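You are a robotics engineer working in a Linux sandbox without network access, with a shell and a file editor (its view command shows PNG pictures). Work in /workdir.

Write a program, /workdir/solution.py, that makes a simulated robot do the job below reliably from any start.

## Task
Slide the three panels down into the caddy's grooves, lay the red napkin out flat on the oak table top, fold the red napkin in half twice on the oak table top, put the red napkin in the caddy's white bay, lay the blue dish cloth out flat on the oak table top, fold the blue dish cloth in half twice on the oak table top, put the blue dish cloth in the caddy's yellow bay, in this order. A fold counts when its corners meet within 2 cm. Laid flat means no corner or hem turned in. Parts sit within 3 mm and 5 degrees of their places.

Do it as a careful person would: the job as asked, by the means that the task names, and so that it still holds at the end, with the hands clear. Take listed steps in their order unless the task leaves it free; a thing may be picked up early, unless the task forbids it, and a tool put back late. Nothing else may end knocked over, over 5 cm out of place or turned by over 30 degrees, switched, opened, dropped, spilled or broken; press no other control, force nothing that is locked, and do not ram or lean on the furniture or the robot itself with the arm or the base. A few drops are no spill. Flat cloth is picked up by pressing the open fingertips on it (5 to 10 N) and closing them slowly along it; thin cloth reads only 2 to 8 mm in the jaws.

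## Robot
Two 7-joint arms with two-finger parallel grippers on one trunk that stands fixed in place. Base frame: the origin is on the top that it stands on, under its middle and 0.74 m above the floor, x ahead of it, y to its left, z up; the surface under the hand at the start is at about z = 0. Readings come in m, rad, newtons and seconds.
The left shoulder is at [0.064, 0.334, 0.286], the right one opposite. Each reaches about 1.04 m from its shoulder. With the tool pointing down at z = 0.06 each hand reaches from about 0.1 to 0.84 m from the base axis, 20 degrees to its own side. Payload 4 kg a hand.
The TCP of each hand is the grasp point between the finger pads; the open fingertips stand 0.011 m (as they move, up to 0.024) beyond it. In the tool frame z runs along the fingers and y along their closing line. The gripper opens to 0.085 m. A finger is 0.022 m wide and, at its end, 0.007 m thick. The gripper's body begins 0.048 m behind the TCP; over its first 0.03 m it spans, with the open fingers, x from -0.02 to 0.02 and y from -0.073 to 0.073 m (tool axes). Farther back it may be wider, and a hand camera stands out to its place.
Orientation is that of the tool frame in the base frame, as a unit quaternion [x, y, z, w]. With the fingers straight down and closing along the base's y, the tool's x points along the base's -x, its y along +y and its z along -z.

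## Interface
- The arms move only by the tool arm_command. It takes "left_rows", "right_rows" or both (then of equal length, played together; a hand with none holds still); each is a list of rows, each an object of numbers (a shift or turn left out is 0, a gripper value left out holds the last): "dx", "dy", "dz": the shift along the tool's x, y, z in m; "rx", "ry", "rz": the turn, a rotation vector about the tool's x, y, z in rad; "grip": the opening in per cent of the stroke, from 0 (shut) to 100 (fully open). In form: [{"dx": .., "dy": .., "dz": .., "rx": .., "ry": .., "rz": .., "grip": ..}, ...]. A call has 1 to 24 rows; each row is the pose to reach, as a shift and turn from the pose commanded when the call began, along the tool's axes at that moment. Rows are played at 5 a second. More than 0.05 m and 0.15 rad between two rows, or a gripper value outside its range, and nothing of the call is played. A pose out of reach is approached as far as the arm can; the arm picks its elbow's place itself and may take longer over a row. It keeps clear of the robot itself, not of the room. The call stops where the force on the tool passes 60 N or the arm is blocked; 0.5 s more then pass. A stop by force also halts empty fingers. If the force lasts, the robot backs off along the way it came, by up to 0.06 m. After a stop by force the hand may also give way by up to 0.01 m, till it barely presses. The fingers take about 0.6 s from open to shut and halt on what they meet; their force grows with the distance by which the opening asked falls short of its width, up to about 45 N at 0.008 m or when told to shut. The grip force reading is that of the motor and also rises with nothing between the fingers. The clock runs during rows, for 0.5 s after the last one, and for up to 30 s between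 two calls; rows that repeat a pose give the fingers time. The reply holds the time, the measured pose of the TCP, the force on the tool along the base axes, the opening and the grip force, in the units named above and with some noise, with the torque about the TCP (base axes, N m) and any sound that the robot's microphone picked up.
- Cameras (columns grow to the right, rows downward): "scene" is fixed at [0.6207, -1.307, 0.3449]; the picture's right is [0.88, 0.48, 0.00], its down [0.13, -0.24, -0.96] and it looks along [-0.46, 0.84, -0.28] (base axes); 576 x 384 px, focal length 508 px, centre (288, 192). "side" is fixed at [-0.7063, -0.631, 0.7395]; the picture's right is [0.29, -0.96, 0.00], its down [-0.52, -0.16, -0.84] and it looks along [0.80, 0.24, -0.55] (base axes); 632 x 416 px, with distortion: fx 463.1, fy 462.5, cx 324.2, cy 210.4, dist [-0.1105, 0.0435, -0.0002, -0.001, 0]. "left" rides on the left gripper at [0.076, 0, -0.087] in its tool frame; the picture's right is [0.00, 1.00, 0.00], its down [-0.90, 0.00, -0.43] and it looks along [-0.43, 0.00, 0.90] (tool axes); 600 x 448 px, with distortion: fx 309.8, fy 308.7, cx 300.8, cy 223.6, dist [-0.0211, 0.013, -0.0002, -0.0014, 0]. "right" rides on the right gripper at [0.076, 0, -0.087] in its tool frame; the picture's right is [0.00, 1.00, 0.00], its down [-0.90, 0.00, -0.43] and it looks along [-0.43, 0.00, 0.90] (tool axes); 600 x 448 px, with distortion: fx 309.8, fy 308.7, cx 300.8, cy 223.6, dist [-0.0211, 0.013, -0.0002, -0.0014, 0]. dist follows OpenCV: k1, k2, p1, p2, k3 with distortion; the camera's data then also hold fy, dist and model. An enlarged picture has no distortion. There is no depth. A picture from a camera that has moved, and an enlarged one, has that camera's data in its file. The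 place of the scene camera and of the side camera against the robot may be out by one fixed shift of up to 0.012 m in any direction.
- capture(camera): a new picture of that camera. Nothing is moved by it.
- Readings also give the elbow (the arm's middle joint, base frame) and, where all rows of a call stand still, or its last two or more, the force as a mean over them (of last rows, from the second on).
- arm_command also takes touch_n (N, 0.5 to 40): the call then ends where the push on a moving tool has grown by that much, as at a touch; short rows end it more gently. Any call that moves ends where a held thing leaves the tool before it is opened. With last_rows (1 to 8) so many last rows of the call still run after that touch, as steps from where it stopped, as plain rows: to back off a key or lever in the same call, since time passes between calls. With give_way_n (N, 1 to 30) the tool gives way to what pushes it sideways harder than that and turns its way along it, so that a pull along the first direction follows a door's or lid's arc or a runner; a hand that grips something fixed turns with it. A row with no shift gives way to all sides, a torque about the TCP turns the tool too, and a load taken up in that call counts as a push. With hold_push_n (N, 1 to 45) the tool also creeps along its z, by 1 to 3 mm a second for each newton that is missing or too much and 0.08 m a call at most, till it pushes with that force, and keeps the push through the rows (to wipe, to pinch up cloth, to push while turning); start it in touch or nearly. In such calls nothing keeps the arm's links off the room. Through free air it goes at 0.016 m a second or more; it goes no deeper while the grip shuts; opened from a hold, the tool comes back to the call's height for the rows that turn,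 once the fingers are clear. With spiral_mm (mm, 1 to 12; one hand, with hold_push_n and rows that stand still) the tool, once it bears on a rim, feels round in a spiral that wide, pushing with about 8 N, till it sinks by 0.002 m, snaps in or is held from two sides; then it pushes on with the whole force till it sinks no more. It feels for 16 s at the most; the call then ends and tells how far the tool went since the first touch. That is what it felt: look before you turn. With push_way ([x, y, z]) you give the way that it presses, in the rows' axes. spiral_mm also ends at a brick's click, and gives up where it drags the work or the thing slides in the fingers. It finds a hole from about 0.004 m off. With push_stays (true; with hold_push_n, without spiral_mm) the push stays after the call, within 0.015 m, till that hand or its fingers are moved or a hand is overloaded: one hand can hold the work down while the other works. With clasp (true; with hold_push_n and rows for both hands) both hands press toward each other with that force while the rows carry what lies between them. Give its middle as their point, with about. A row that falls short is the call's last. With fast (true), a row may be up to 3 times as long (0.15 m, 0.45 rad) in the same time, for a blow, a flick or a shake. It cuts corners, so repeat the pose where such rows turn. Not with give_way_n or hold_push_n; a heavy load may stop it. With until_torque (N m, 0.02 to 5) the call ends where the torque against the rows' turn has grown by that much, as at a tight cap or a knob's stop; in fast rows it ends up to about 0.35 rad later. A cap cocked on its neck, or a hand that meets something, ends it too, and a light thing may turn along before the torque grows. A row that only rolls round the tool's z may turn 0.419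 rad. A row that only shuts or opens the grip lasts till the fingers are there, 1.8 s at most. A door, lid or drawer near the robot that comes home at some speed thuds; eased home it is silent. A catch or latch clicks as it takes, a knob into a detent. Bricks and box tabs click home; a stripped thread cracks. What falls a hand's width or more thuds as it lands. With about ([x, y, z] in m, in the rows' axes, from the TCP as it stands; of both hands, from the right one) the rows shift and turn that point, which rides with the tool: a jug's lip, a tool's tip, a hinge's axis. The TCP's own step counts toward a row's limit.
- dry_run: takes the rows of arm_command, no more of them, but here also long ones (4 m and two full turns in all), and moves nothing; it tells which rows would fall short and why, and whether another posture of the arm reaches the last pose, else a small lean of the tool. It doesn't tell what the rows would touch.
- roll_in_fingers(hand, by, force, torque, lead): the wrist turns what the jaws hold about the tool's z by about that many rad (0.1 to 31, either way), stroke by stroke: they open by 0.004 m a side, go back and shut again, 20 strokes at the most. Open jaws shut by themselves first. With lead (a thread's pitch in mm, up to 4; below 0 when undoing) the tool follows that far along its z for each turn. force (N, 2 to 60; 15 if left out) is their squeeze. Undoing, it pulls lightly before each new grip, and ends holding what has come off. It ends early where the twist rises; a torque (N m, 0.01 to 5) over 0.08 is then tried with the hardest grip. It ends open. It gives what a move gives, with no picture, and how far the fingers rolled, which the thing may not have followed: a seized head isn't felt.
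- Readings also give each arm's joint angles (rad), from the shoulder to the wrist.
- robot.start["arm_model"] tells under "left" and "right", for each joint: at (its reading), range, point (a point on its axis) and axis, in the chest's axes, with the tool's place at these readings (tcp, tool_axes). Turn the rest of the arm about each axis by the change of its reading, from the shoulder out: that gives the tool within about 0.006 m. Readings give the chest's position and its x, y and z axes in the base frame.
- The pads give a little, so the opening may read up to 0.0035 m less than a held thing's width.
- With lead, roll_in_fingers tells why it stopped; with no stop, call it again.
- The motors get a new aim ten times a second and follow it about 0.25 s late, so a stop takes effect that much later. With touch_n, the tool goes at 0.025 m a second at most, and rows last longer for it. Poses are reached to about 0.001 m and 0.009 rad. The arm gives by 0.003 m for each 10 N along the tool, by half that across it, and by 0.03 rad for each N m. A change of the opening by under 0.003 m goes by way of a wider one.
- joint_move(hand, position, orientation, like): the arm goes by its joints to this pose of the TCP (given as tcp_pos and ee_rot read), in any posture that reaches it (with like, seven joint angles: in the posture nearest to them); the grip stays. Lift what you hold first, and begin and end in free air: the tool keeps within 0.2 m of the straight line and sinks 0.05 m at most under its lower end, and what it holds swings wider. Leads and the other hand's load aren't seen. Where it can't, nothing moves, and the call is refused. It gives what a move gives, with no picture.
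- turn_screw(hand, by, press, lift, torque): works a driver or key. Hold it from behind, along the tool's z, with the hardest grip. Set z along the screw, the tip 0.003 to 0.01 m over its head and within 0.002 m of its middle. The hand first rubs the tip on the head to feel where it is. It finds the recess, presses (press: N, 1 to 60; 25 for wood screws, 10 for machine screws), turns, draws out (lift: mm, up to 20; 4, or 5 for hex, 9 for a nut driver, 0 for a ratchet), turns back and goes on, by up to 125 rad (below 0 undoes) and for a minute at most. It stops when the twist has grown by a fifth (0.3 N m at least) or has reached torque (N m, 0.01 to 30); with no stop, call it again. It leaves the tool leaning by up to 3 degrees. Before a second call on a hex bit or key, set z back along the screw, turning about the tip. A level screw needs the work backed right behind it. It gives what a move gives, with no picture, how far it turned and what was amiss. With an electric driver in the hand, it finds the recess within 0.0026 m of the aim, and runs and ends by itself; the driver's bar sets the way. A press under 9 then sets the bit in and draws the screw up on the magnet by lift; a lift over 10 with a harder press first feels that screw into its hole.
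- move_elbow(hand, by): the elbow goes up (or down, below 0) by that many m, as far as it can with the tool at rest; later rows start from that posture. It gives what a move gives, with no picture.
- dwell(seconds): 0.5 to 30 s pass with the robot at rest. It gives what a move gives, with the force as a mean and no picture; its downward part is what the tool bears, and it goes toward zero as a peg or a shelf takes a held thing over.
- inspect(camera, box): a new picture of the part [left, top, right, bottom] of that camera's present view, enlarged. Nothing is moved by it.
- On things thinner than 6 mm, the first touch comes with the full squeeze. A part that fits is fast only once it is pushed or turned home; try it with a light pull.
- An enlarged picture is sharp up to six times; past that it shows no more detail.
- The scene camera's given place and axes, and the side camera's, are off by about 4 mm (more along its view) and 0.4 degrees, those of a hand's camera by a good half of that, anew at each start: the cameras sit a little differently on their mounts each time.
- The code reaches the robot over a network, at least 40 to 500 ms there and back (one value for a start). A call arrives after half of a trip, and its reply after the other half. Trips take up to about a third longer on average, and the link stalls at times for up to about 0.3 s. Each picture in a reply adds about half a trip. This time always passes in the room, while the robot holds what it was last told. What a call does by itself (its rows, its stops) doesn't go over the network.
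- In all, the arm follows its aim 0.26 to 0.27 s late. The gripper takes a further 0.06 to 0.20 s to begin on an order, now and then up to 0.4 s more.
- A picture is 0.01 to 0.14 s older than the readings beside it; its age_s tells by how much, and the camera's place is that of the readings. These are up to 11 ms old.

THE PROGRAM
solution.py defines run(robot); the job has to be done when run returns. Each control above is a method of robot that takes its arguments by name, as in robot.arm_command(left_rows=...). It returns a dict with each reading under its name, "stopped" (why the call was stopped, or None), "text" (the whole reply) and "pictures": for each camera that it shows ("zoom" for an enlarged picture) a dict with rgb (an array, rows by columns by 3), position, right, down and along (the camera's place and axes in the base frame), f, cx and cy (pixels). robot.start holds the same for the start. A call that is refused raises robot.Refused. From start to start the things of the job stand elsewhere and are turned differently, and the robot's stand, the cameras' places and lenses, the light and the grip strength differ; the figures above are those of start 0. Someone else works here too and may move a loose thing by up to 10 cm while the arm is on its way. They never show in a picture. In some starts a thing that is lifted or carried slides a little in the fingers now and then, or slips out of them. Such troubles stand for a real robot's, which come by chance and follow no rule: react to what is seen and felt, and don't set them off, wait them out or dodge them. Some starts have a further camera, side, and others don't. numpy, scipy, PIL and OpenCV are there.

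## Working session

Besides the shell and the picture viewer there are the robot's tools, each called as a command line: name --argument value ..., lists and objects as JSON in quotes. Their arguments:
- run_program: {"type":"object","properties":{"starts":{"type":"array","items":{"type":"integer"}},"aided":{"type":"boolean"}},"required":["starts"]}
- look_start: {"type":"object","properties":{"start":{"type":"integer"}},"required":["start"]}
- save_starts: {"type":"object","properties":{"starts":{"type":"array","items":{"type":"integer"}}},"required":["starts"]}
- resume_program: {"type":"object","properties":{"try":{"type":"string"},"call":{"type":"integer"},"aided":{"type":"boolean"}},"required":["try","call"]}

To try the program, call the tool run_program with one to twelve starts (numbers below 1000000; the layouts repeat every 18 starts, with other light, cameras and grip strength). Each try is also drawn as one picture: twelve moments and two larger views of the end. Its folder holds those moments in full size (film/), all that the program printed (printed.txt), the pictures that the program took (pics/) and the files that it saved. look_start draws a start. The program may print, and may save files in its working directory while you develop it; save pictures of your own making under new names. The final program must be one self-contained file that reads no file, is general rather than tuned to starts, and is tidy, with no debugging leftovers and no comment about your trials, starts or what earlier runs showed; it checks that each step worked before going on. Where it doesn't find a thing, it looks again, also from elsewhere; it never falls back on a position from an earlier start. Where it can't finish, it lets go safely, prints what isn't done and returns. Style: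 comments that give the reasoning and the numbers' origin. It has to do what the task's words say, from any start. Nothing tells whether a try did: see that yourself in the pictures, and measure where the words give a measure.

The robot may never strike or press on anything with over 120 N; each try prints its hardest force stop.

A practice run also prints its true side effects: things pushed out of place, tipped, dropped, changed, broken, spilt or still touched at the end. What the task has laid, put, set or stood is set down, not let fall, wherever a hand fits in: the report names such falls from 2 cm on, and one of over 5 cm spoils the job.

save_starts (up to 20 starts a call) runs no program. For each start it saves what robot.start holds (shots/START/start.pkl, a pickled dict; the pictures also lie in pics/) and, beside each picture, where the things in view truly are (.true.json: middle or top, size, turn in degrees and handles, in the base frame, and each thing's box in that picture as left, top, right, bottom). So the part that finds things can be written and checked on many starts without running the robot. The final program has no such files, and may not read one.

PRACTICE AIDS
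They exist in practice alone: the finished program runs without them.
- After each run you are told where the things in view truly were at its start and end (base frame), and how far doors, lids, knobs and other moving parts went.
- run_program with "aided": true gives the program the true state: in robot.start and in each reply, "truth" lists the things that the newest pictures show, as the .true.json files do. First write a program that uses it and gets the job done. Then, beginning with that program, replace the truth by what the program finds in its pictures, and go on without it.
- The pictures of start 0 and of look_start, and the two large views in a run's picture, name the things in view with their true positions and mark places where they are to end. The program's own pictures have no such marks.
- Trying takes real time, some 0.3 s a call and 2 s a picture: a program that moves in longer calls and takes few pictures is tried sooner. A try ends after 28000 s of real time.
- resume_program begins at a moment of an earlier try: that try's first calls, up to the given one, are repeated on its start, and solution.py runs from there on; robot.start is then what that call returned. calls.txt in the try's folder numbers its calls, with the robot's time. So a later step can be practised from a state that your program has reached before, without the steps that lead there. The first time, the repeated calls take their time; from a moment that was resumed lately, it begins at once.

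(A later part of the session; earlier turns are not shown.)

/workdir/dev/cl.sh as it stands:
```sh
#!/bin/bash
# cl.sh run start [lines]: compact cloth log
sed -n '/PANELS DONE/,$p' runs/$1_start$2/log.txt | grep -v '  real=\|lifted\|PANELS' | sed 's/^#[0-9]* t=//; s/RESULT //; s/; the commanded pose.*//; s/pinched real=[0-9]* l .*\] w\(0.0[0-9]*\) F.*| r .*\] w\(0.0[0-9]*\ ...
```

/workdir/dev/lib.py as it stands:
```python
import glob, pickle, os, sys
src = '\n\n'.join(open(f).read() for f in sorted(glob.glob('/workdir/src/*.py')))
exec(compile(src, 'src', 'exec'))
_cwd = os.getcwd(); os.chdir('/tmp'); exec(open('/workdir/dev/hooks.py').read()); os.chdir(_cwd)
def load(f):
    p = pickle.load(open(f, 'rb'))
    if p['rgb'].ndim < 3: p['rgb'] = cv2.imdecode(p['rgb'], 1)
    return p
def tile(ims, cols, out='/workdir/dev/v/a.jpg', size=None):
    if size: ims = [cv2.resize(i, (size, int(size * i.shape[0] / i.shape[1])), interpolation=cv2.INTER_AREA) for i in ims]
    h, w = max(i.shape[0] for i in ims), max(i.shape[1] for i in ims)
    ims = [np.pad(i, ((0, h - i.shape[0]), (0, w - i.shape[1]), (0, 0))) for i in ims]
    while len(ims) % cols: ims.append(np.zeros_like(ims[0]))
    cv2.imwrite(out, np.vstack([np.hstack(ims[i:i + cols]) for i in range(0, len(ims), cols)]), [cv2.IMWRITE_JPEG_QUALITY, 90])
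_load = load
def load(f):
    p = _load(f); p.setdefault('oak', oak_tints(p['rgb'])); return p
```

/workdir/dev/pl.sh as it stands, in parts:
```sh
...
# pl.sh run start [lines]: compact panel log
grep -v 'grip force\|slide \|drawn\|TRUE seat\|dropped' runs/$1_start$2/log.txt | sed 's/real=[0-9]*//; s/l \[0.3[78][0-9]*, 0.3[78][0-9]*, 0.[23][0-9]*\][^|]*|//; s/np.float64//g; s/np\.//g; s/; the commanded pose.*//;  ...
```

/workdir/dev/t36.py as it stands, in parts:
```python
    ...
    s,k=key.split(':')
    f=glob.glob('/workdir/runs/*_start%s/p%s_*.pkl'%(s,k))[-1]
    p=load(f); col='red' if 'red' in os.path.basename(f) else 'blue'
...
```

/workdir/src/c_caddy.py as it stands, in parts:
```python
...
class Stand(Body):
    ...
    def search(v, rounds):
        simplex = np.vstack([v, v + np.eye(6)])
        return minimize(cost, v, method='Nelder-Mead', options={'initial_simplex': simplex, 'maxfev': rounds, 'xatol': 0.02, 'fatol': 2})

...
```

```bash
cd /workdir; for s in 96 97 98 99 100 101 102 103 104 105 106 107; do echo == $s; grep 'TROUBLE\|BAY\|fold2 folds\|taken\|STEP\|PANELS\|pulled' runs/026_start$s/log.txt | sed 's/^#[0-9]* t=//; s/real=[0-9]* l .*| r//; s/RESULT //; s/; the commanded.*//' | cut -c1-110; done
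```

```text
== 96
170 PANELS DONE
500 021_redfold2 folds -1 A191 s 137 136 139 137 m 0 4 0 5 b 8 10 8 9 g2
839 TROUBLE a corner has slipped
1179 TROUBLE a pinch missed
1451 TROUBLE a pinch missed
1634 064_redfold2 folds -1 A197 s 159 132 138 140 m 16 4 11 3 b 31 9 16 10 g3
1833 TROUBLE a corner has slipped
== 97
156 PANELS DONE
254 TROUBLE a corner has slipped
794 TROUBLE a corner has slipped
1195 048_redfold2 folds -1 A194 s 151 134 144 131 m 7 2 13 2 b 9 9 18 8 g2
1323 TROUBLE a corner has slipped
1744 070_redfold2 folds -1 A197 s 154 129 133 152 m 19 2 2 5 b 14 12 9 12 g3
== 98
50 TROUBLE the panel has slid down in the fingers
215 PANELS DONE
271 TROUBLE a pinch missed
431 TROUBLE a corner has slipped
900 038_redfold2 folds 2 A190 s 136 135 142 136 m -1 2 2 7 b 9 13 7 11 g3
929 taken  [0.482, -0.013, 0.221] w0.0033 F[0.1, -0.8, -0.1] j0.1
951 BAY extent 78 sides 130 140 middle [-0.01, 0.0]
1282 057_redfold2 folds -1 A235 
1509 TROUBLE a pinch missed
1905 TROUBLE a pinch missed
== 99
165 PANELS DONE
464 021_redfold2 folds 2 A188 s 136 136 140 134 m 3 3 0 2 b 10 11 6 9 g2
492 taken  [0.479, -0.008, 0.221] w0.0028 F[0.1, 0.6, -0.4] j0.1
514 BAY extent 73 sides 135 129 middle [-0.006, -0.004]
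514 STEP DONE
835 042_bluefold2 folds -1 A202 s 149 137 139 141 m 4 3 1 3 b 10 9 8 10 g3
986 TROUBLE a pinch missed
1161 056_bluefold2 folds 2 A198 s 138 139 139 144 m 4 2 1 2 b 7 8 5 7 g2
1200 taken  [0.477, -0.011, 0.22] w0.0064 F[0.3, -0.2, -0.8] j0.0
1217 BAY extent 71 sides 135 108 middle [-0.004, -0.001]
1217 STEP DONE
1223 BAY extent 73 sides 136 129 middle [-0.006, -0.004]
1223 STEP DONE
== 100
163 PANELS DONE
802 037_redfold2 folds -1 A197 s 158 133 139 137 m 9 4 12 3 b 9 9 21 7 g2
923 TROUBLE a corner has slipped
1071 TROUBLE a corner has slipped
1393 060_redfold2 folds -1 A190 s 135 128 139 148 m 8 -1 1 6 b 8 8 7 10 g4
== 101
152 PANELS DONE
218 TROUBLE the arms would meet
516 TROUBLE a corner has slipped
1065 pulled True  [0.408, -0.092, 0.069] w0.0252 F[0.3, 4.7, -5.5] j-0.7
1073 pulled True  [0.407, -0.103, 0.084] w0.0252 F[0.5, 9.4, -11.9] j-0.7
1081 TROUBLE stopped in row 13 (left hand): the force on the tool passed its limit at 60 N (the readings are f
1125 pulled True  [0.41, -0.096, 0.072] w0.0247 F[0.1, 2.1, -2.1] j-0.8
1133 pulled True  [0.406, -0.111, 0.091] w0.0247 F[0.4, 5.7, -7.6] j-0.7
1142 pulled False  [0.407, -0.139, 0.122] w0.0244 F[1.0, 17.0, -20.8] j-0.7
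1147 TROUBLE the cloth hung on a finger
1170 TROUBLE a pinch missed
1216 pulled True  [0.408, -0.096, 0.07] w0.0244 F[-0.1, 3.4, -2.9] j-0.8
1224 pulled True  [0.405, -0.107, 0.087] w0.0244 F[0.0, 7.8, -7.5] j-0.8
1233 pulled False  [0.407, -0.14, 0.124] w0.0244 F[1.7, 14.8, -16.5] j-0.7
1238 TROUBLE the cloth hung on a finger
1278 pulled True  [0.409, -0.101, 0.076] w0.0243 F[1.2, 4.0, -4.2] j-0.8
1286 pulled True  [0.406, -0.109, 0.09] w0.0243 F[1.0, 6.6, -8.6] j-0.8
1295 pulled False  [0.408, -0.141, 0.124] w0.0243 F[0.9, 14.5, -14.8] j-0.8
1296 TROUBLE stopped in row 4 (left hand): the held thing left the tool
1339 pulled True  [0.41, -0.099, 0.075] w0.0246 F[0.2, 4.8, -4.7] j-0.8
1348 pulled True  [0.406, -0.111, 0.094] w0.0246 F[0.9, 9.6, -10.7] j-0.8
1355 TROUBLE stopped in row 8 (left hand): the force on the tool passed its limit at 60 N (the readings are fr
1399 pulled True  [0.41, -0.096, 0.072] w0.0251 F[-0.1, 2.1, -2.4] j-0.8
1407 pulled True  [0.408, -0.105, 0.084] w0.0251 F[1.4, 7.3, -9.2] j-0.8
1416 pulled False  [0.407, -0.139, 0.124] w0.0249 F[1.1, 17.5, -20.1] j-0.9
1422 TROUBLE the cloth hung on a finger
== 102
148 PANELS DONE
262 TROUBLE a corner has slipped
404 TROUBLE a pinch missed
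434 TROUBLE a pinch missed
696 031_redfold2 folds 2 A191 s 137 135 138 139 m 3 1 1 4 b 12 10 7 10 g2
728 taken  [0.477, -0.009, 0.221] w0.0025 F[-0.3, -0.4, -0.3] j-0.2
746 BAY extent 76 sides 131 139 middle [-0.005, -0.005]
746 STEP DONE
1064 053_bluefold2 folds 2 A194 s 141 136 142 137 m 5 3 2 3 b 10 9 8 8 g2
1091 taken  [0.479, -0.011, 0.221] w0.0040 F[-0.2, 0.1, -0.2] j0.1
1108 BAY extent 76 sides 126 141 middle [-0.003, -0.004]
1108 STEP DONE
1117 BAY extent 75 sides 132 138 middle [-0.005, -0.005]
1117 STEP DONE
== 103
165 PANELS DONE
758 031_redfold2 folds -1 A201 s 166 127 131 165 m 38 3 7 7 b 59 9 16 14 g10
839 TROUBLE a pinch missed
1008 TROUBLE a pinch missed
1144 TROUBLE a corner has slipped
1437 TROUBLE a pinch missed
1559 TROUBLE a pinch missed
1734 069_redfold2 folds 2 A188 s 143 138 134 130 m 2 6 2 -2 b 7 15 7 8 g2
1775 taken  [0.48, -0.006, 0.222] w0.0030 F[-0.7, 0.5, -0.7] j0.4
1796 BAY extent 96 sides 136 142 middle [-0.006, -0.016]
== 104
167 PANELS DONE
258 TROUBLE a pinch missed
528 023_redfold2 folds 2 A190 s 137 133 140 137 m 0 2 0 5 b 8 11 8 10 g2
567 taken  [0.482, -0.01, 0.218] w0.0034 F[-0.2, 1.4, 0.1] j0.2
589 BAY extent 73 sides 142 134 middle [-0.002, -0.005]
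790 TROUBLE a corner has slipped
1172 TROUBLE a pinch missed
1184 054_redfold2 folds -1 A351 s 281 139 250 128 m 12 23 -2 -8 b 14 26 9 10 g6
1242 TROUBLE a corner has slipped
1720 073_redfold2 folds -1 A196 s 146 133 138 143 m 9 1 1 4 b 7 8 7 5 g2
1972 pulled False  [0.413, -0.0, 0.024] w0.0096 F[-5.0, -7.6, 29.6] j0.2
1977 TROUBLE the cloth hung on a finger
2014 pulled False  [0.41, 0.0, 0.024] w0.0097 F[-5.6, -5.9, 31.3] j0.2
2020 TROUBLE the cloth hung on a finger
2058 pulled False  [0.412, -0.001, 0.024] w0.0103 F[-7.0, -7.2, 30.8] j0.2
2064 TROUBLE the cloth hung on a finger
== 105
144 PANELS DONE
239 TROUBLE a corner has slipped
350 TROUBLE a corner has slipped
814 032_redfold2 folds -1 A199 s 157 136 134 139 m 10 6 -0 3 b 13 9 7 7 g3
1346 055_redfold2 folds 2 A188 s 136 135 138 137 m 2 3 -1 4 b 8 13 7 9 g2
1377 taken  [0.476, -0.012, 0.22] w0.0028 F[-0.2, -0.2, 0.5] j0.2
1398 BAY extent 73 sides 143 129 middle [-0.001, -0.005]
1521 TROUBLE stopped in row 16 (left hand): the held thing left the tool
1732 TROUBLE a pinch missed
1881 TROUBLE a corner has slipped
== 106
128 TROUBLE stopped in row 19 (right hand): the held thing left the tool
297 PANELS DONE
586 034_redfold2 folds -1 A186 s 138 135 135 134 m 1 3 3 3 b 10 9 7 10 g2
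834 TROUBLE a corner has slipped
1166 TROUBLE stopped in row 3 (right hand): the held thing left the tool
1399 063_redfold2 folds -1 A186 s 146 141 135 126 m 2 4 8 3 b 13 10 9 9 g6
2198 TROUBLE a pinch missed
== 107
148 PANELS DONE
281 TROUBLE a corner has slipped
940 040_redfold2 folds -1 A188 s 136 133 141 135 m 2 2 2 5 b 9 12 7 9 g2
1131 TROUBLE a corner has slipped
1482 TROUBLE a pinch missed
1864 075_redfold2 folds -1 A185 s 137 129 139 136 m 6 2 2 3 b 11 10 8 9 g2
```

```bash
cd /workdir; for s in 96 97 102 107; do echo == $s; dev/cl.sh 026 $s 42 | grep -v 'taut\|hook share\|survey' | cut -c1-140; done
```

```text
== 96
181 009_red f-1 A214 
210 010_reddrag f-1 A361  (.047)
246 011_redspread f-1 A454 
285 012_redspread f-1 A701 s 274 257 259 276 m 3 7 -2 28 b 12 12 8 11 g4
327 013_redflip f-1 A628 s 237 276 238 262 m -1 4 10 26 b 8 11 8 19 g2
399 014_redhems f-1 A731 s 272 276 270 265 m -1 12 5 6 b 6 12 9 8 g3
415 015_redplough f0 A733 s 272 276 270 265 m -1 7 4 6 b 6 9 8 8 g3
443 017_redfold1 f1 A379 s 277 134 278 138 m 5 8 2 2 b 10 13 9 10 g3 (.019,.019)
500 021_redfold2 f-1 A191 s 137 136 139 137 m 0 4 0 5 b 8 10 8 9 g2 (.033,.606) (.033,.029)
530 023_reddrag f-1 A196 s 141 156 132 144 m 14 4 9 10 b 9 9 11 14 g5 (.067)
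563 024_redspread f-1 A148  (.046)
593 025_reddrag f-1 A244  (.048)
629 026_redspread f-1 A357 s 149 256 125 275 m 4 5 13 4 b 8 8 11 10 g4
664 027_redspread f-1 A281 
708 028_redspread f-1 A332 
736 029_reddrag f-1 A252  (.016)
769 030_redspread f-1 A437 
808 031_redspread f-1 A728 s 273 263 273 273 m 4 -1 18 6 b 7 10 14 8 g3
827 ['stopped in row 3 (right hand): the held thing left the tool (.019,.017)
839 TROUBLE a corner has slipped
860 032_redflip f-1 A406 
898 033_redspread f-1 A725 s 274 270 270 270 m 7 5 31 9 b 8 10 65 20 g2
939 034_redflip f-1 A722 s 260 271 276 275 m 29 6 12 7 b 63 16 19 12 g2
968 035_redplough f-1 A727 s 270 272 271 273 m 32 9 12 6 b 76 10 25 12 g2
996 036_reddraw f-1 A726 s 270 273 271 274 m 34 8 13 6 b 76 9 25 12 g2
1024 037_redplough f-1 A732 s 270 273 271 275 m 34 9 6 6 b 60 11 10 11 g3
1039 038_reddraw f-1 A739 s 270 273 276 275 m 33 8 6 6 b 76 10 11 14 g2
1078 039_redflip f-1 A725 s 273 272 269 275 m 17 9 32 8 b 5 11 69 13 g3
1107 040_redplough f-1 A742 s 274 273 271 274 m 3 9 15 7 b 8 11 34 11 g3
1124 041_reddraw f-1 A746 s 274 273 272 275 m 2 9 14 8 b 7 11 33 11 g2
1143 042_redplough f-1 A748 s 274 273 273 275 m 2 9 11 7 b 9 11 28 10 g2
== 97
166 UNTWIST left [1.546, -0.358, 0.581, 1.478, 0.375, 1.826, -0.86]
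170 UNTWISTED [0.445, -0.232, -0.019, 1.454, 0.087, 1.735, -0.442]
170 009_red f-1 A259 
195 010_reddrag f-1 A613  (.021)
229 011_redspread f-1 A704 s 264 260 276 276 m 20 27 15 2 b 26 16 10 10 g2
254 TROUBLE a corner has slipped (.009,.028)
274 012_redflip f-1 A409 
307 013_redspread f-1 A538 
334 014_reddrag f-1 A320  (.022)
366 015_redspread f-1 A492 
403 016_redspread f-1 A727 s 273 268 267 278 m 8 6 21 10 b 12 11 9 9 g2
439 017_redflip f-1 A742 s 272 274 277 268 m 14 4 6 9 b 30 11 10 13 g2
452 018_redplough f0 A743 s 271 274 277 268 m 7 4 6 8 b 10 11 9 13 g2
488 020_redfold1 f-1 A380 s 286 136 276 135 m 14 7 -2 2 b 12 11 7 5 g2 (.019,.019)
512 022_reddrag f-1 A330 s 121 264 121 280 m 16 7 -13 15 b 13 11 12 12 g10 (.018)
544 023_redspread f-1 A432 s 165 300 148 262 m 1 16 11 12 b 15 17 12 12 g17
572 024_reddrag f-1 A452  (.020)
611 025_redspread f-1 A592 
650 026_redspread f-1 A703 s 263 260 273 280 m 39 0 15 10 b 22 11 23 10 g3
687 027_redflip f-1 A710 s 266 276 274 269 m 10 26 6 31 b 12 14 7 21 g3
716 028_redplough f-1 A743 s 270 273 276 275 m 9 13 4 11 b 11 12 6 21 g2
741 029_reddraw f-1 A744 s 269 272 278 276 m 8 13 4 4 b 9 9 7 14 g2
754 030_redplough f-1 A743 s 268 272 279 276 m 8 14 5 5 b 10 11 7 11 g1
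767 031_reddraw f-1 A741 s 265 272 280 276 m 8 12 6 4 b 10 11 7 11 g2
794 TROUBLE a corner has slipped (.014,.025)
815 032_redflip f-1 A318 s 123 306 112 272 m 16 24 23 18 b 19 21 65 49 g13
846 033_redspread f-1 A429 
874 034_reddrag f-1 A250  (.014)
910 035_redspread f-1 A346 
936 036_redspread f-1 A301  (.019)
== 102
154 008_red f-1 A281 
199 009_redspread f-1 A515 s 215 266 244 189 m 6 4 21 -18 b 11 8 18 20 g7
238 010_redspread f-1 A701 s 269 266 266 268 m 3 14 24 8 b 7 9 25 11 g3
262 TROUBLE a corner has slipped (.023,.007)
290 015_red f-1 A198 
318 016_reddrag f-1 A220  (.055)
358 017_redspread f-1 A320 
390 018_redspread f-1 A589 s 228 214 275 260 m 3 -2 13 9 b 18 12 10 10 g7
404 TROUBLE a pinch missed (.000,.024)
415 019_redspread f-1 A619 s 249 216 280 257 m 0 2 21 20 b 12 19 10 12 g4
434 TROUBLE a pinch missed (.002,.024)
449 020_redspread f-1 A641 s 266 212 269 273 m 20 -2 16 7 b 14 21 10 9 g10
477 021_reddrag f-1 A360  (.020)
514 022_redspread f-1 A435 
545 023_redspread f-1 A727 s 277 271 271 269 m 19 3 26 1 b 14 10 34 11 g2
580 024_redflip f-1 A714 s 269 266 267 277 m 5 24 1 21 b 7 15 15 17 g3
606 025_redplough f0 A733 s 270 266 269 278 m 5 7 1 9 b 8 12 15 11 g2
646 027_redfold1 f1 A385 s 279 138 274 140 m 5 9 -2 1 b 10 16 7 10 g2 (.037,.019)
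696 031_redfold2 f2 A191 s 137 135 138 139 m 3 1 1 4 b 12 10 7 10 g2 (.044,.604) (.044,.030)
728 taken real=1757 l [0.43, 0.216, 0.169] w0.0254 F[0.2, -0.4, -0.3] j-0.3 | r [0.477, -0.009, 0.221] w0.0025 F[-0.3, -0.4, -0.3] j-0.2 (.0
735 hover 0.4488888888888889
739 in bay real=1818 l [0.4, 0.241, 0.3] w0.0855 F[-0.2, -0.3, 1.1] j-0.4 | r [0.083, -0.634, 0.043] w0.0025 F[-0.2, -0.5, 0.0] j0.5
746 BAY extent 76 sides 131 139 middle [-0.005, -0.005]
746 STEP DONE
766 040_blue f-1 A260 
792 041_bluedrag f-1 A261  (.025)
825 042_bluespread f-1 A283 
858 043_bluespread f-1 A282 
886 044_bluedrag f-1 A307  (.034)
919 045_bluespread f-1 A765 s 281 279 273 275 m 4 8 14 0 b 7 9 14 10 g2
== 107
160 UNTWIST left [1.721, -0.618, 0.705, 1.443, 0.321, 1.993, 0.651]
165 UNTWISTED [-0.112, -0.201, 0.042, 1.431, -0.199, 1.932, 1.656]
166 009_red f-1 A252 
190 010_reddrag f-1 A294  (.020)
225 011_redspread f-1 A356 
255 012_redspread f-1 A723 s 271 265 273 270 m 15 9 12 3 b 12 18 10 10 g3
278 ['stopped in row 5 (left hand): the held thing left the tool (.011,.033)
281 TROUBLE a corner has slipped
302 013_redflip f-1 A338 
339 014_redspread f-1 A674 s 263 259 254 282 m 6 15 30 19 b 10 12 21 21 g2
381 015_redflip f-1 A713 s 272 274 262 269 m 10 6 29 6 b 14 15 21 9 g2
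407 016_redplough f-1 A731 s 271 272 268 271 m 10 -1 9 6 b 10 9 14 11 g2
424 017_reddraw f0 A734 s 272 274 267 272 m 10 -0 9 5 b 12 10 14 10 g2
460 019_redfold1 f-1 A387 s 268 137 284 138 m 4 2 -2 1 b 8 10 7 10 g13 (.020,.018)
491 021_reddrag f-1 A232 s 127 252 69 259 m 19 23 -0 13 b 7 34 35 15 g26 (.066)
530 022_redspread f-1 A509 s 184 276 208 263 m 4 22 14 12 b 9 15 14 12 g5
554 023_reddrag f-1 A252  (.019)
585 024_redspread f-1 A354 
624 025_redspread f-1 A654 s 260 263 262 267 m 23 22 16 13 b 14 10 12 17 g7
667 026_redspread f-1 A719 s 275 274 267 269 m 12 10 21 4 b 7 10 13 12 g4
700 027_redflip f-1 A744 s 274 273 272 275 m 11 1 6 13 b 7 11 8 14 g2
714 028_redplough f0 A746 s 273 272 273 277 m 10 3 5 8 b 7 12 7 10 g2
750 030_redfold1 f-1 A376 s 283 137 274 135 m 13 6 2 -0 b 9 13 8 8 g2 (.020,.019)
776 032_reddrag f-1 A357  (.020)
816 033_redspread f-1 A729 s 274 273 272 269 m 12 10 24 7 b 8 14 47 11 g2
858 034_redflip f0 A743 s 272 276 276 271 m 11 11 5 6 b 11 9 9 10 g2
892 036_redfold1 f1 A384 s 274 139 281 137 m 4 8 -1 2 b 8 9 6 7 g3 (.020,.021)
940 040_redfold2 f-1 A188 s 136 133 141 135 m 2 2 2 5 b 9 12 7 9 g2 (.058,.598) (.024,.028)
964 042_reddrag f-1 A194  (.029)
1005 043_redspread f-1 A387 
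```

```bash
cd /workdir; diff dev/e_cloth_023.py src/e_cloth.py | head -220
```

```text
6a7
> CORNER_PINCH, INSET = 0.04, 0.017      # that at a corner, and how far in from the tip; a wider one jams on the bunch it gathers
14a16,28
> def rumpled(view, dye, outward):
>     """Whether a twice folded cloth is in disorder at its open corner, which points `outward`.
> 
>     The outline shows only the layer that reaches farthest. One that stops short, curls up or is tucked
>     in casts a shadow inside it: there the light changes by over 3 % a millimetre, on smooth cloth by 1 to 2 %."""
>     pixels = np.argwhere(dye)[:, ::-1].astype(np.int32)
>     corner = max(view.place(cv2.boxPoints(cv2.minAreaRect(pixels))), key=lambda p: p @ outward)
>     hull = cv2.fillConvexPoly(np.zeros_like(dye), cv2.convexHull(pixels), 1)
>     inside = (cv2.distanceTransform(hull, cv2.DIST_L2, 5) > 9) & (cv2.distanceTransform(dye, cv2.DIST_L2, 5) > 4)
>     shaded = view.place(np.argwhere(inside & (view.shading(1.0) > 0.03))[:, ::-1])
>     return (np.linalg.norm(shaded - corner, axis=1) < 0.055).sum() > 25
> 
> 
24,25c38,42
<     if short.max() < CLOTH / 2 + 0.012 and short.min() > CLOTH / 2 - 0.015 and quad.bulge < 0.008 and np.abs(quad.missing).max() < 0.015:
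<         return 1 if long.min() > CLOTH - 0.012 else 2 if long.max() < CLOTH / 2 + 0.018 else None
---
>     if short.max() < CLOTH / 2 + 0.01 and short.min() > CLOTH / 2 - 0.015 and quad.bulge < 0.008 and np.abs(quad.missing).max() < 0.012:
>         if long.min() > CLOTH - 0.012:
>             return 1
>         if long.max() < CLOTH / 2 + 0.01 and not rumpled(cloth.view, cloth.dye, -X - Y):
>             return 2
35a53
>         self.accepted = False        # whether it was seen to lie neatly in its bay
37c55,56
<         self.widest, self.stalls, self.lifts, self.was_wide = 0.0, 0, 0, False
---
>         self.widest, self.was_wide = 0.0, False
>         self.stalls, self.lifts, self.hooks = 0, 0, 0
54a74,75
>                     if self.hooks == 6:
>                         raise GiveUp('it stays caught on a finger')
66c87
<         """Whether the dye shows just beyond the shut fingers, against two parts of the table 0.45 m apart."""
---
>         """Whether the dye shows just beyond the fingers, against two parts of the table 0.45 m apart."""
68,71c89,92
<             self.arms.travel({**PARKED, hand: PARKED[hand].but(z=0.36, yaw=yaw, gap=0.0)})
<             picture = self.arms.picture(hand, [220, 190, 380, 310])
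<             show(picture, 'hook')  #DEV
<             if dye_mask(picture['rgb'], picture['oak'], self.colour).mean() < 0.1:
---
>             self.arms.travel({**PARKED, hand: PARKED[hand].but(z=0.36, yaw=yaw, gap=0.025)})
>             picture = self.arms.picture(hand, [200, 170, 400, 320])
>             show(picture, 'hook'); say('hook share', hand, dye_mask(picture['rgb'], picture['oak'], self.colour).mean())  #DEV
>             if dye_mask(picture['rgb'], picture['oak'], self.colour).mean() < 0.02:
77,86c98,119
<         arms, side = self.arms, SIDE[hand] * Y
<         pin, caught = fingertips(WORK, 0, np.pi, -0.3 * side, 0.0), fingertips(WORK + 0.1 * side, 0.03, np.pi, 0.6 * side, 0.0)
<         arms.travel({hand: Pose(at(WORK - 0.2 * side, 0.38), np.pi), OTHER[hand]: ASIDE[OTHER[hand]]})
<         arms.move({hand: caught})
<         arms.move({OTHER[hand]: [pin.but(shift=-0.1 * side, z=CRUISE), pin.but(rise=0.04)]})
<         self.touch_down({OTHER[hand]: pin})
<         arms.move({OTHER[hand]: [arms.pose(OTHER[hand])] * 5}, hold_push_n=30, push_stays=True)
<         arms.move({hand: caught.but(shift=0.14 * side, rise=0.22, gap=0.03)}, step=0.01, touch_n=35)
<         state(arms, 'pulled')  #DEV
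<         arms.move({hand: arms.pose(hand).toward(caught, 0.7).but(gap=None)})      # slack, so that nothing snaps back
---
>         arms, other, side = self.arms, OTHER[hand], SIDE[hand] * Y
>         self.hooks += 1
>         caught = fingertips(WORK + 0.07 * side, 0.04, np.pi + SIDE[hand] * np.pi / 2, 0.7 * side, 0.025)
>         pin = fingertips(WORK, 0, np.pi - SIDE[hand] * np.pi / 2, gap=0.01)
>         arms.travel({hand: caught.but(shift=-0.2 * side, rise=0.2), other: ASIDE[other]})
>         arms.move({hand: caught}, step=0.03)
>         arms.move({other: [pin.but(shift=-0.1 * side, z=CRUISE), pin.but(rise=0.04)]})
>         self.touch_down({other: pin})
>         arms.move({other: [arms.pose(other)] * 5}, hold_push_n=30, push_stays=True)
>         peek(arms, at(WORK + 0.03 * side, 0.03), 0.12, 'zpin')  #DEV
>         for pull in (12, 20, 28, 36):
>             stuck = arms.move({hand: arms.pose(hand).but(p=caught.p - 0.09 * caught.R[:, 2])}, step=0.004, touch_n=pull)
>             state(arms, 'pulled %s' % stuck); show(arms.picture(hand, [200, 170, 400, 320]), 'zpull')  #DEV
>             if not stuck:
>                 break
>             now = arms.pose(hand)
>             arms.move({hand: [now.but(yaw=now.yaw + turn) for turn in (0.7, -0.7, 0)]})
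>             state(arms, 'rolled')  #DEV
>         else:
>             arms.move({hand: caught})      # slack, so that nothing snaps back
>         arms.move({other: [arms.pose(other)] * 8}, hold_push_n=1)
>         self.let_go(HANDS)
236,237c269,270
<             choices = [[fingertips(tip.p + self.inset * tip.inward, 0, yaw, gap=self.gap) for yaw in yaws_for(hand, tip.p + self.inset * tip.inward, tip.inward)]
<                        for hand, tip in zip(HANDS, (left, right))]
---
>             choices = [[fingertips(tip.p + INSET * tip.inward, 0, yaw, gap=CORNER_PINCH)
>                         for yaw in yaws_for(hand, tip.p + INSET * tip.inward, tip.inward)] for hand, tip in zip(HANDS, (left, right))]
250d282
<         self.gap, self.inset = ((0.05, 0.021), (0.04, 0.017))[DEV['rng'].integers(2)]; DEV['tag'] = DEV.get('tag', '') + 'AB'[self.gap < 0.045]  #DEV
261a294
>         state(arms, 'taut')  #DEV
352c385,387
<                     return {h: fingertips(centre + turned(arm[h], turn), z, yaw[h] + turn, splay * turned(out[h], turn) + lean, gap) for h in HANDS}
---
>                     slack = 0.001 * bool(splay and z)      # the tent has drawn the fold line tight
>                     return {h: fingertips(centre + turned(arm[h] - slack * out[h], turn), z, yaw[h] + turn,
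>                                           splay * turned(out[h], turn) + lean, gap) for h in HANDS}
386c421
<         plans = [self.plan_fold(quad, Y, (0.018, 0.042), 0.26, way)] if self.folds else \
---
>         plans = [self.plan_fold(quad, Y, (0.015, 0.042), 0.26, way)] if self.folds else \
428a464,470
>         for _ in range(2):      # four layers read 2.7 to 8 mm; jaws that stay farther apart have jammed on a buckle, which a higher tent draws out
>             if arms.width('right') > 0.0085:
>                 now = arms.poses()
>                 arms.move({'right': [fingertips(arms.tips('right'), arms.tips('right')[2], now['right'].yaw, now['right'].lean, gap)
>                                      for gap in (0.018, 0.028, 0.028, 0.028)],
>                            'left': [now['left'].but(rise=rise) for rise in (0, 0, 0.004, 0.008)]})
>                 self.shut({'right': grips['right'].but(gap=0.028)})
433a476,479
>         state(arms, 'taken')  #DEV
>         if not 0.0022 < arms.width('right') < 0.0085:
>             self.folds = -1
>             raise Trouble('the inner layers are not held')
443,444c489,490
<             yaw = np.pi + wrap(self.panels.caddy.yaw, np.pi)
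<             way, front = perp(direction(yaw)), -direction(yaw)
---
>             yaw = wrap(self.panels.caddy.yaw, np.pi)
>             way, front = -perp(direction(yaw)), -direction(yaw)
449,450c495,496
<         arms.travel({'right': bay_pose(-0.035, 0.2), 'left': PARKED['left']})
<         arms.move({'right': [bay_pose(-0.035, 0.2)] * 2})
---
>         arms.travel({'right': bay_pose(-0.08, 0.2), 'left': PARKED['left']})
>         arms.move({'right': [bay_pose(-0.08, 0.2)] * 2})
455c501
<             arms.travel({'right': bay_pose(-0.035, 0.2)})
---
>             arms.travel({'right': bay_pose(-0.08, 0.2)})
457,459c503,505
<         # The hem hangs 117 mm below the fingertips. It goes toward the wall only when it is below the rim,
<         # and lands there; the hand then comes down at 45 degrees.
<         path = ((-0.035, 0.136), (-0.068, 0.132), (-0.068, 0.12), (0.024, 0.025), (0.036, 0.014))
---
>         # The hem hangs 105 to 125 mm below the fingertips. It lands next to the wall with the hand
>         # already under way, so that no corner is tucked; the hand then comes down at 45 degrees.
>         path = ((-0.08, 0.14), (-0.07, 0.118), (0.026, 0.025), (0.04, 0.014))
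462c508
<         arms.move({'right': [bay_pose(*path[-1]).but(gap=gap) for gap in (0.015, 0.028, 0.028)] + [bay_pose(0.058, z) for z in (0.04, 0.15)]}, step=0.02)
---
>         arms.move({'right': [bay_pose(*path[-1]).but(gap=gap) for gap in (0.015, 0.028, 0.028)] + [bay_pose(0.06, z) for z in (0.04, 0.15)]}, step=0.02)
478c524,526
<         return extent < 0.103 and CLOTH / 2 - 0.018 < min(sides) and max(sides) < CLOTH / 2 + 0.02
---
>         stripes = 0.018 if self.colour == 'red' else 0.036      # white stripes may lie along one of its edges, or the dish cloth's along two
>         return (extent < 0.103 and CLOTH / 2 - stripes < min(sides) and max(sides) < CLOTH / 2 + 0.018
>                 and (self.accepted or not rumpled(view, dye, Y - X)))
482c530,531
<         if self.place is not WORK and self.is_put_away():
---
>         self.accepted = self.place is not WORK and self.is_put_away()
>         if self.accepted:
486c535
<         self.folds = folds if folds is not None and folds <= self.folds + 1 else -1
---
>         self.folds, spoilt = (folds, False) if folds is not None and folds <= self.folds + 1 else (-1, self.folds >= 0)
489c538,541
<         if self.folds < 0:
---
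>         if spoilt and cloth.area < 0.7 * CLOTH ** 2:      # lifted by two corners, it would stay folded
>             DEV['tag'] = 'drag'  #DEV
>             self.drag_out(cloth)
>         elif self.folds < 0:
502c554
<         for _ in range(80):
---
>         for _ in range(150):
```

```bash
cd /workdir; cat > dev/t38.py <<'EOF'
import re, glob, sys, numpy as np, collections
def parse(f):
    ev=[]; P=[]; T=[]; on=False
    for l in open(f):
        if 'PANELS DONE' in l: on=True; t0=float(re.search(r't=(\d+)',l)[1])
        if not on: continue
        if ' pinched ' in l: P.append([float(x) for x in re.findall(r'w(-?0\.\d+)',l)])
        elif 'TROUBLE' in l: T.append(l.split('TROUBLE')[1].strip()[:22])
        elif 'RESULT' in l:
            m=re.search(r't=(\d+) RESULT (\d+)_(red|blue)(\w*) folds (-?\d) A(\d+) ?(.*)',l)
            ev.append(dict(t=int(m[1]),n=m[2],col=m[3],tag=m[4],folds=int(m[5]),A=int(m[6]),rest=m[7],P=P,T=T,start=f.split('start')[1].split('/')[0])); P=[];T=[]
    return ev
if __name__=='__main__':
  for run in sys.argv[1:]:
    S=collections.defaultdict(list); first=[]; redo=[]
    for f in sorted(glob.glob('/workdir/runs/%s_start*/log.txt'%run)):
        ev=parse(f); seen=set(); t0=None; col=None
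        for i,e in enumerate(ev):
            if e['col']!=col: col=e['col']; t0=e['t']; kind=first
            if e['folds']==0 and t0 is not None: kind.append((col,e['t']-t0)); t0=None
            if e['folds']<0 and t0 is None: t0=e['t']; kind=redo
            if e['tag'].startswith(('flip','spread')): 
                e['before']=ev[i-1]['A']; S[e['col'],re.sub(r'\d','',e['tag'])].append(e)
    print('RUN',run,'first',[(c,int(np.median([t for k,t in first if k==c] or [0])),len([t for k,t in first if k==c])) for c in('red','blue')],'redo',[(c,int(np.median([t for k,t in redo if k==c] or [0])),len([t for k,t in redo if k==c])) for c in('red','blue')])
    for k in sorted(S):
        E=S[k]; w=np.array([e['P'][0] for e in E if e['P']]).ravel(); w=w[w<0.03]
        print('  ',k,'n',len(E),'missed',sum(any('missed' in t for t in e['T']) for e in E),'slipped',sum(any('slipped' in t or 'stopped' in t for t in e['T']) for e in E),
              'w<.5 %.2f <1.3 %.2f <4 %.2f thick %.2f'%((w<0.0005).mean(),((w>=0.0005)&(w<0.0013)).mean(),((w>=0.0013)&(w<0.004)).mean(),(w>=0.004).mean()),'A>700 %.2f'%np.mean([e['A']>700 for e in E]))
EOF
python3 dev/t38.py 021 022 023 024 026
```

```text
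RUN 021 first [('red', 219, 8), ('blue', 168, 5)] redo [('red', 0, 0), ('blue', 0, 0)]
   ('blue', 'flip') n 9 missed 0 slipped 0 w<.5 0.00 <1.3 0.06 <4 0.56 thick 0.39 A>700 0.78
   ('blue', 'spread') n 18 missed 0 slipped 2 w<.5 0.00 <1.3 0.00 <4 0.50 thick 0.50 A>700 0.28
   ('red', 'flip') n 32 missed 2 slipped 5 w<.5 0.03 <1.3 0.00 <4 0.62 thick 0.34 A>700 0.50
   ('red', 'spread') n 53 missed 2 slipped 4 w<.5 0.02 <1.3 0.00 <4 0.53 thick 0.45 A>700 0.21
RUN 022 first [('red', 114, 1), ('blue', 0, 0)] redo [('red', 41, 3), ('blue', 0, 0)]
   ('red', 'flip') n 11 missed 5 slipped 0 w<.5 0.23 <1.3 0.00 <4 0.73 thick 0.05 A>700 1.00
   ('red', 'spread') n 17 missed 4 slipped 0 w<.5 0.12 <1.3 0.03 <4 0.76 thick 0.09 A>700 0.18
RUN 023 first [('red', 199, 12), ('blue', 229, 9)] redo [('red', 429, 2), ('blue', 274, 5)]
   ('blue', 'flipA') n 11 missed 1 slipped 0 w<.5 0.05 <1.3 0.00 <4 0.55 thick 0.41 A>700 0.82
   ('blue', 'flipB') n 13 missed 1 slipped 0 w<.5 0.00 <1.3 0.00 <4 0.81 thick 0.19 A>700 1.00
   ('blue', 'spreadA') n 26 missed 1 slipped 1 w<.5 0.02 <1.3 0.00 <4 0.52 thick 0.46 A>700 0.27
   ('blue', 'spreadB') n 30 missed 3 slipped 3 w<.5 0.05 <1.3 0.03 <4 0.78 thick 0.14 A>700 0.40
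   ('red', 'flipA') n 11 missed 0 slipped 0 w<.5 0.00 <1.3 0.00 <4 0.82 thick 0.18 A>700 0.73
   ('red', 'flipB') n 10 missed 1 slipped 0 w<.5 0.05 <1.3 0.00 <4 0.95 thick 0.00 A>700 0.70
   ('red', 'spreadA') n 18 missed 1 slipped 0 w<.5 0.03 <1.3 0.00 <4 0.64 thick 0.33 A>700 0.33
   ('red', 'spreadB') n 22 missed 2 slipped 1 w<.5 0.05 <1.3 0.02 <4 0.86 thick 0.07 A>700 0.45
RUN 024 first [('red', 612, 11), ('blue', 0, 0)] redo [('red', 297, 1), ('blue', 0, 0)]
   ('red', 'flip') n 137 missed 3 slipped 9 w<.5 0.01 <1.3 0.00 <4 0.73 thick 0.26 A>700 0.46
   ('red', 'spread') n 26 missed 3 slipped 1 w<.5 0.06 <1.3 0.00 <4 0.69 thick 0.25 A>700 0.31
RUN 026 first [('red', 258, 11), ('blue', 212, 2)] redo [('red', 472, 17), ('blue', 234, 1)]
   ('blue', 'flip') n 4 missed 1 slipped 0 w<.5 0.00 <1.3 0.00 <4 0.75 thick 0.25 A>700 1.00
   ('blue', 'spread') n 8 missed 0 slipped 0 w<.5 0.00 <1.3 0.00 <4 0.88 thick 0.12 A>700 0.38
   ('red', 'flip') n 90 missed 9 slipped 10 w<.5 0.04 <1.3 0.03 <4 0.86 thick 0.07 A>700 0.80
   ('red', 'spread') n 165 missed 5 slipped 7 w<.5 0.01 <1.3 0.02 <4 0.82 thick 0.15 A>700 0.22
```

```bash
cd /workdir; python3 dev/t35.py 026
```

```text
(no output)
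```

View /workdir/dev/v/a.jpg

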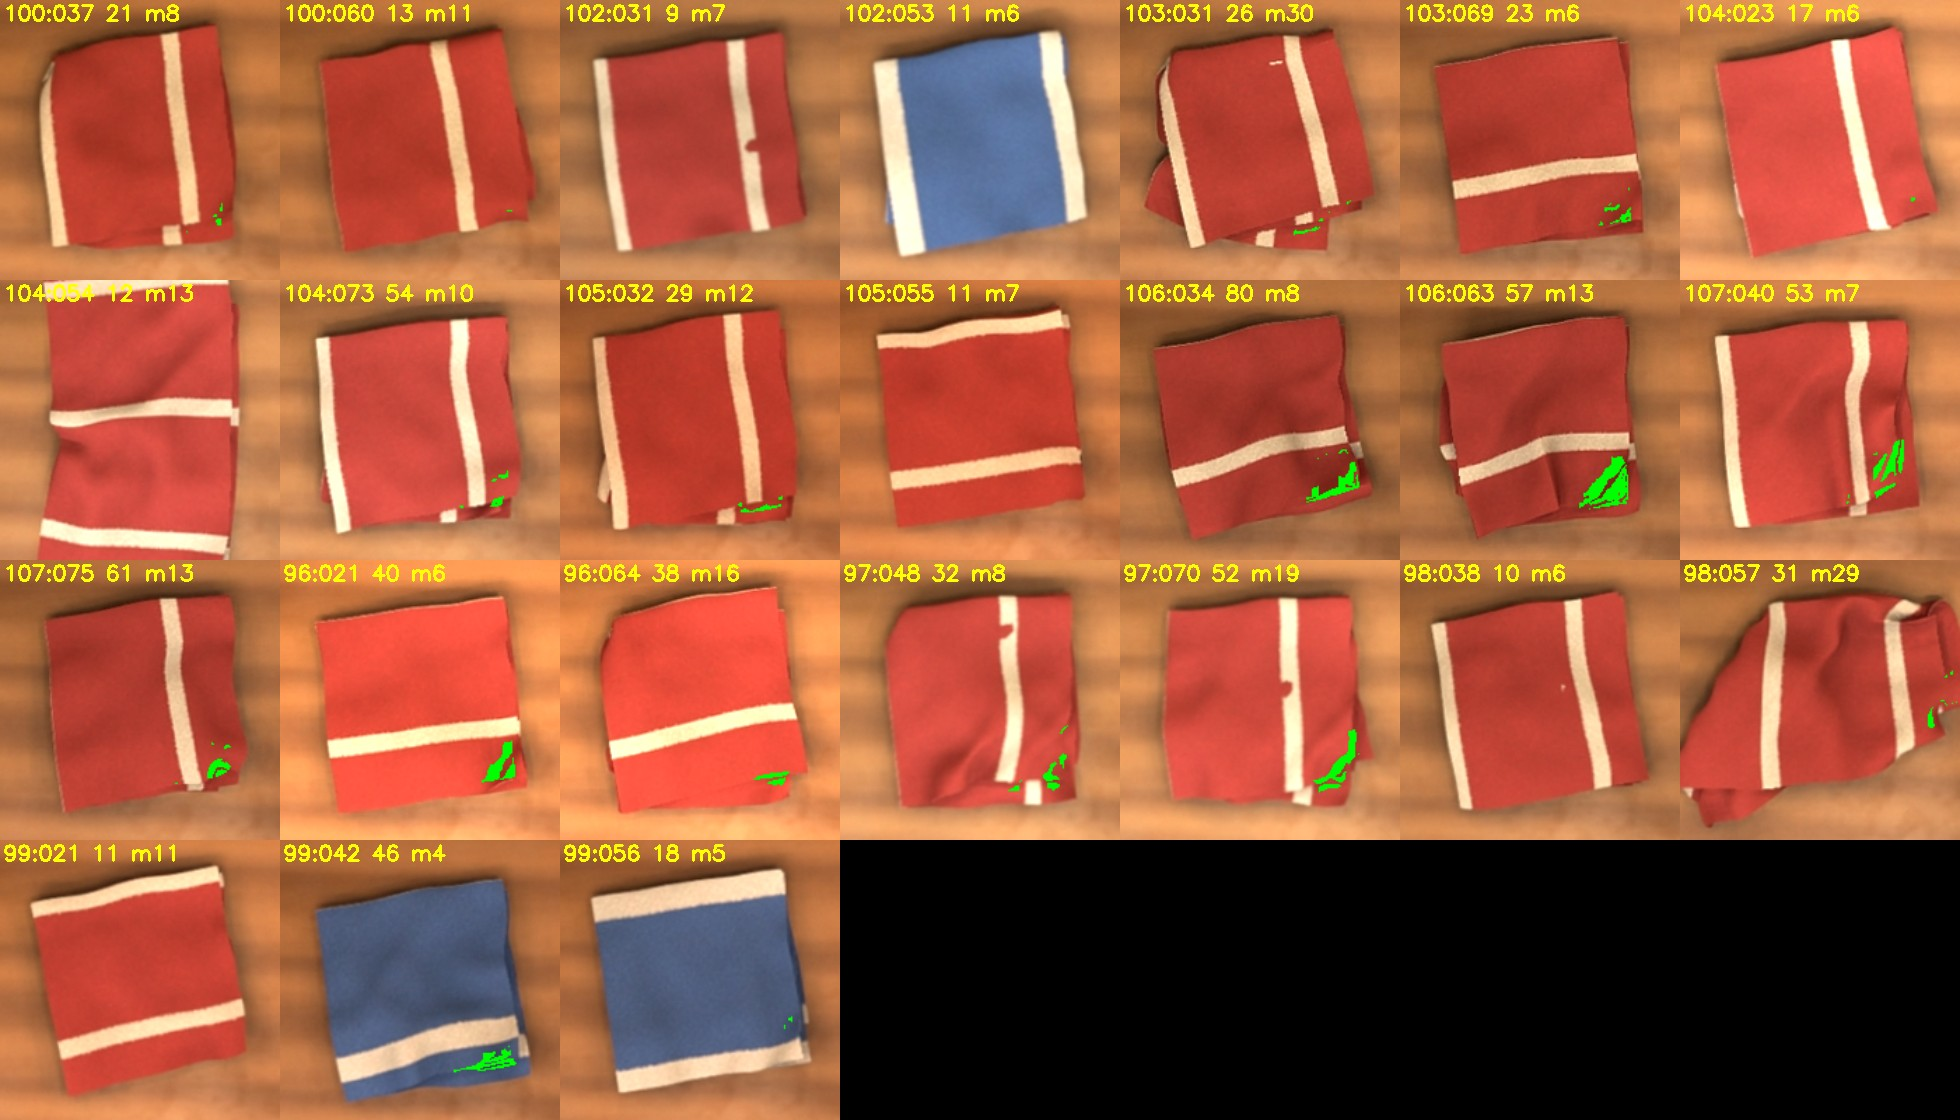

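```bash
cd /workdir; for d in runs/026_start*; do grep -B12 'fold2 folds' $d/log.txt | grep 'pinched\|lifted\|fold2' | sed 's/^#[0-9]* t=[0-9]* //; s/real=[0-9]* //; s/l \[[^]]*\] //; s/r \[[^]]*\] //; s/ j[-0-9.]*//g' | awk -v d=${d:14} '/RESULT/{n=split(p,a," "); q=""; for(i=n-7;i<=n;i++) q=q" "a[i]; print d, $2, $4, "|", q; p=""; next} /pinched/{split($0,a," "); p=p" P "substr($2,5)"/"substr($7,5)} /lifted/{p=p" L "substr($2,5)"/"substr($7,5)" Fy "$4$9}'; done
cat > dev/t39.py <<'EOF'
import glob, cv2, numpy as np, sys
ims=[]
for k in sys.argv[1:]:
    s,n=k.split(':'); n=int(n); d=sorted(glob.glob('/workdir/runs/*_start'+s))[-1]
    fs=sorted(glob.glob(d+'/x*.jpg')); i=[j for j,f in enumerate(fs) if '/x%03d_'%n in f][0]
    f1=[f for f in fs[:i] if 'fold1' in f][-1]; z=[f for f in fs[:i] if 'zhang' in f][-1]
    sq=lambda b:cv2.resize(b[:, (b.shape[1]-b.shape[0])//2:(b.shape[1]+b.shape[0])//2],(320,320))
    a=cv2.imread(f1)[110:430,190:350]; b=sq(cv2.imread(z)); c=cv2.resize(cv2.imread(fs[i])[170:370,170:370],(240,240)); e=cv2.imread(fs[i+1]); e=cv2.resize(e[int(e.shape[0]*.3):int(e.shape[0]*.72)],(240,80))
    im=np.hstack([a,b[:,40:280],np.vstack([c,e])]); cv2.putText(im,k,(163,20),0,0.7,(0,255,255),2); ims.append(im)
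while len(ims)%3: ims.append(ims[0]*0)
cv2.imwrite('/workdir/dev/v/a.jpg',np.vstack([np.hstack(ims[i:i+3]) for i in range(0,len(ims),3)]),[1,88])
EOF
python3 dev/t39.py 96:021 96:064 97:048 97:070 99:042 100:037 100:060 103:031 104:073 105:032 106:034 106:063 107:040 107:075 98:057 102:031 99:021 104:023
```

```text
100 037_redfold2 -1 |  P 015/605 P 015/023 L 015/023 Fy -1.5,2.3,
100 060_redfold2 -1 |  P 024/600 P 024/022 L 024/022 Fy -6.1,5.9,
102 031_redfold2 2 |  P 044/604 P 044/030 L 044/030 Fy -2.1,2.6,
102 053_bluefold2 2 |  P 050/602 P 043/052 L 043/052 Fy -0.4,0.7,
103 031_redfold2 -1 |  P 022/604 P 022/027 L 022/027 Fy -3.4,3.5,
103 069_redfold2 2 |  P 061/602 P 024/044 L 024/026 Fy -5.2,5.1,
104 023_redfold2 2 |  P 026/602 P 026/029 L 026/029 Fy -0.4,1.4,
104 054_redfold2 -1 |  P 019/020 L 019/020 Fy -0.4,0.1, P 000/604
104 073_redfold2 -1 |  P 023/605 P 023/029 L 023/025 Fy -2.7,3.4,
105 032_redfold2 -1 |  P 035/601 P 035/026 L 035/026 Fy -0.8,0.5,
105 055_redfold2 2 |  P 033/606 P 024/028 L 024/028 Fy -4.0,3.3,
106 034_redfold2 -1 |  P 038/601 P 038/024 L 038/024 Fy -2.9,2.6,
106 063_redfold2 -1 |  P 042/607 P 026/022 L 026/022 Fy -2.9,2.6,
107 040_redfold2 -1 |  P 058/598 P 024/028 L 024/028 Fy -5.6,5.7,
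107 075_redfold2 -1 |  P 049/602 P 025/025 L 025/025 Fy -2.4,4.0,
96 021_redfold2 -1 |  P 033/606 P 033/029 L 033/029 Fy -3.9,4.1,
96 064_redfold2 -1 |  P 015/600 P 015/025 L 015/025 Fy -0.5,-0.4,
97 048_redfold2 -1 |  P 023/598 P 019/024 L 019/024 Fy 0.2,-0.1,
97 070_redfold2 -1 |  P 050/600 P 022/051 L 022/028 Fy -4.4,3.5,
98 038_redfold2 2 |  P 046/603 P 039/044 L 039/026 Fy -1.8,3.5,
98 057_redfold2 -1 |  P 018/603 P 018/023 L 018/023 Fy -0.2,0.2,
99 021_redfold2 2 |  P 025/602 P 025/073 L 025/027 Fy 0.0,0.1,
99 042_bluefold2 -1 |  P 049/603 P 045/035 L 045/035 Fy -2.3,2.5,
99 056_bluefold2 2 |  P 031/606 P 031/062 L 031/062 Fy -0.5,0.6,
```

View /workdir/dev/v/a.jpg

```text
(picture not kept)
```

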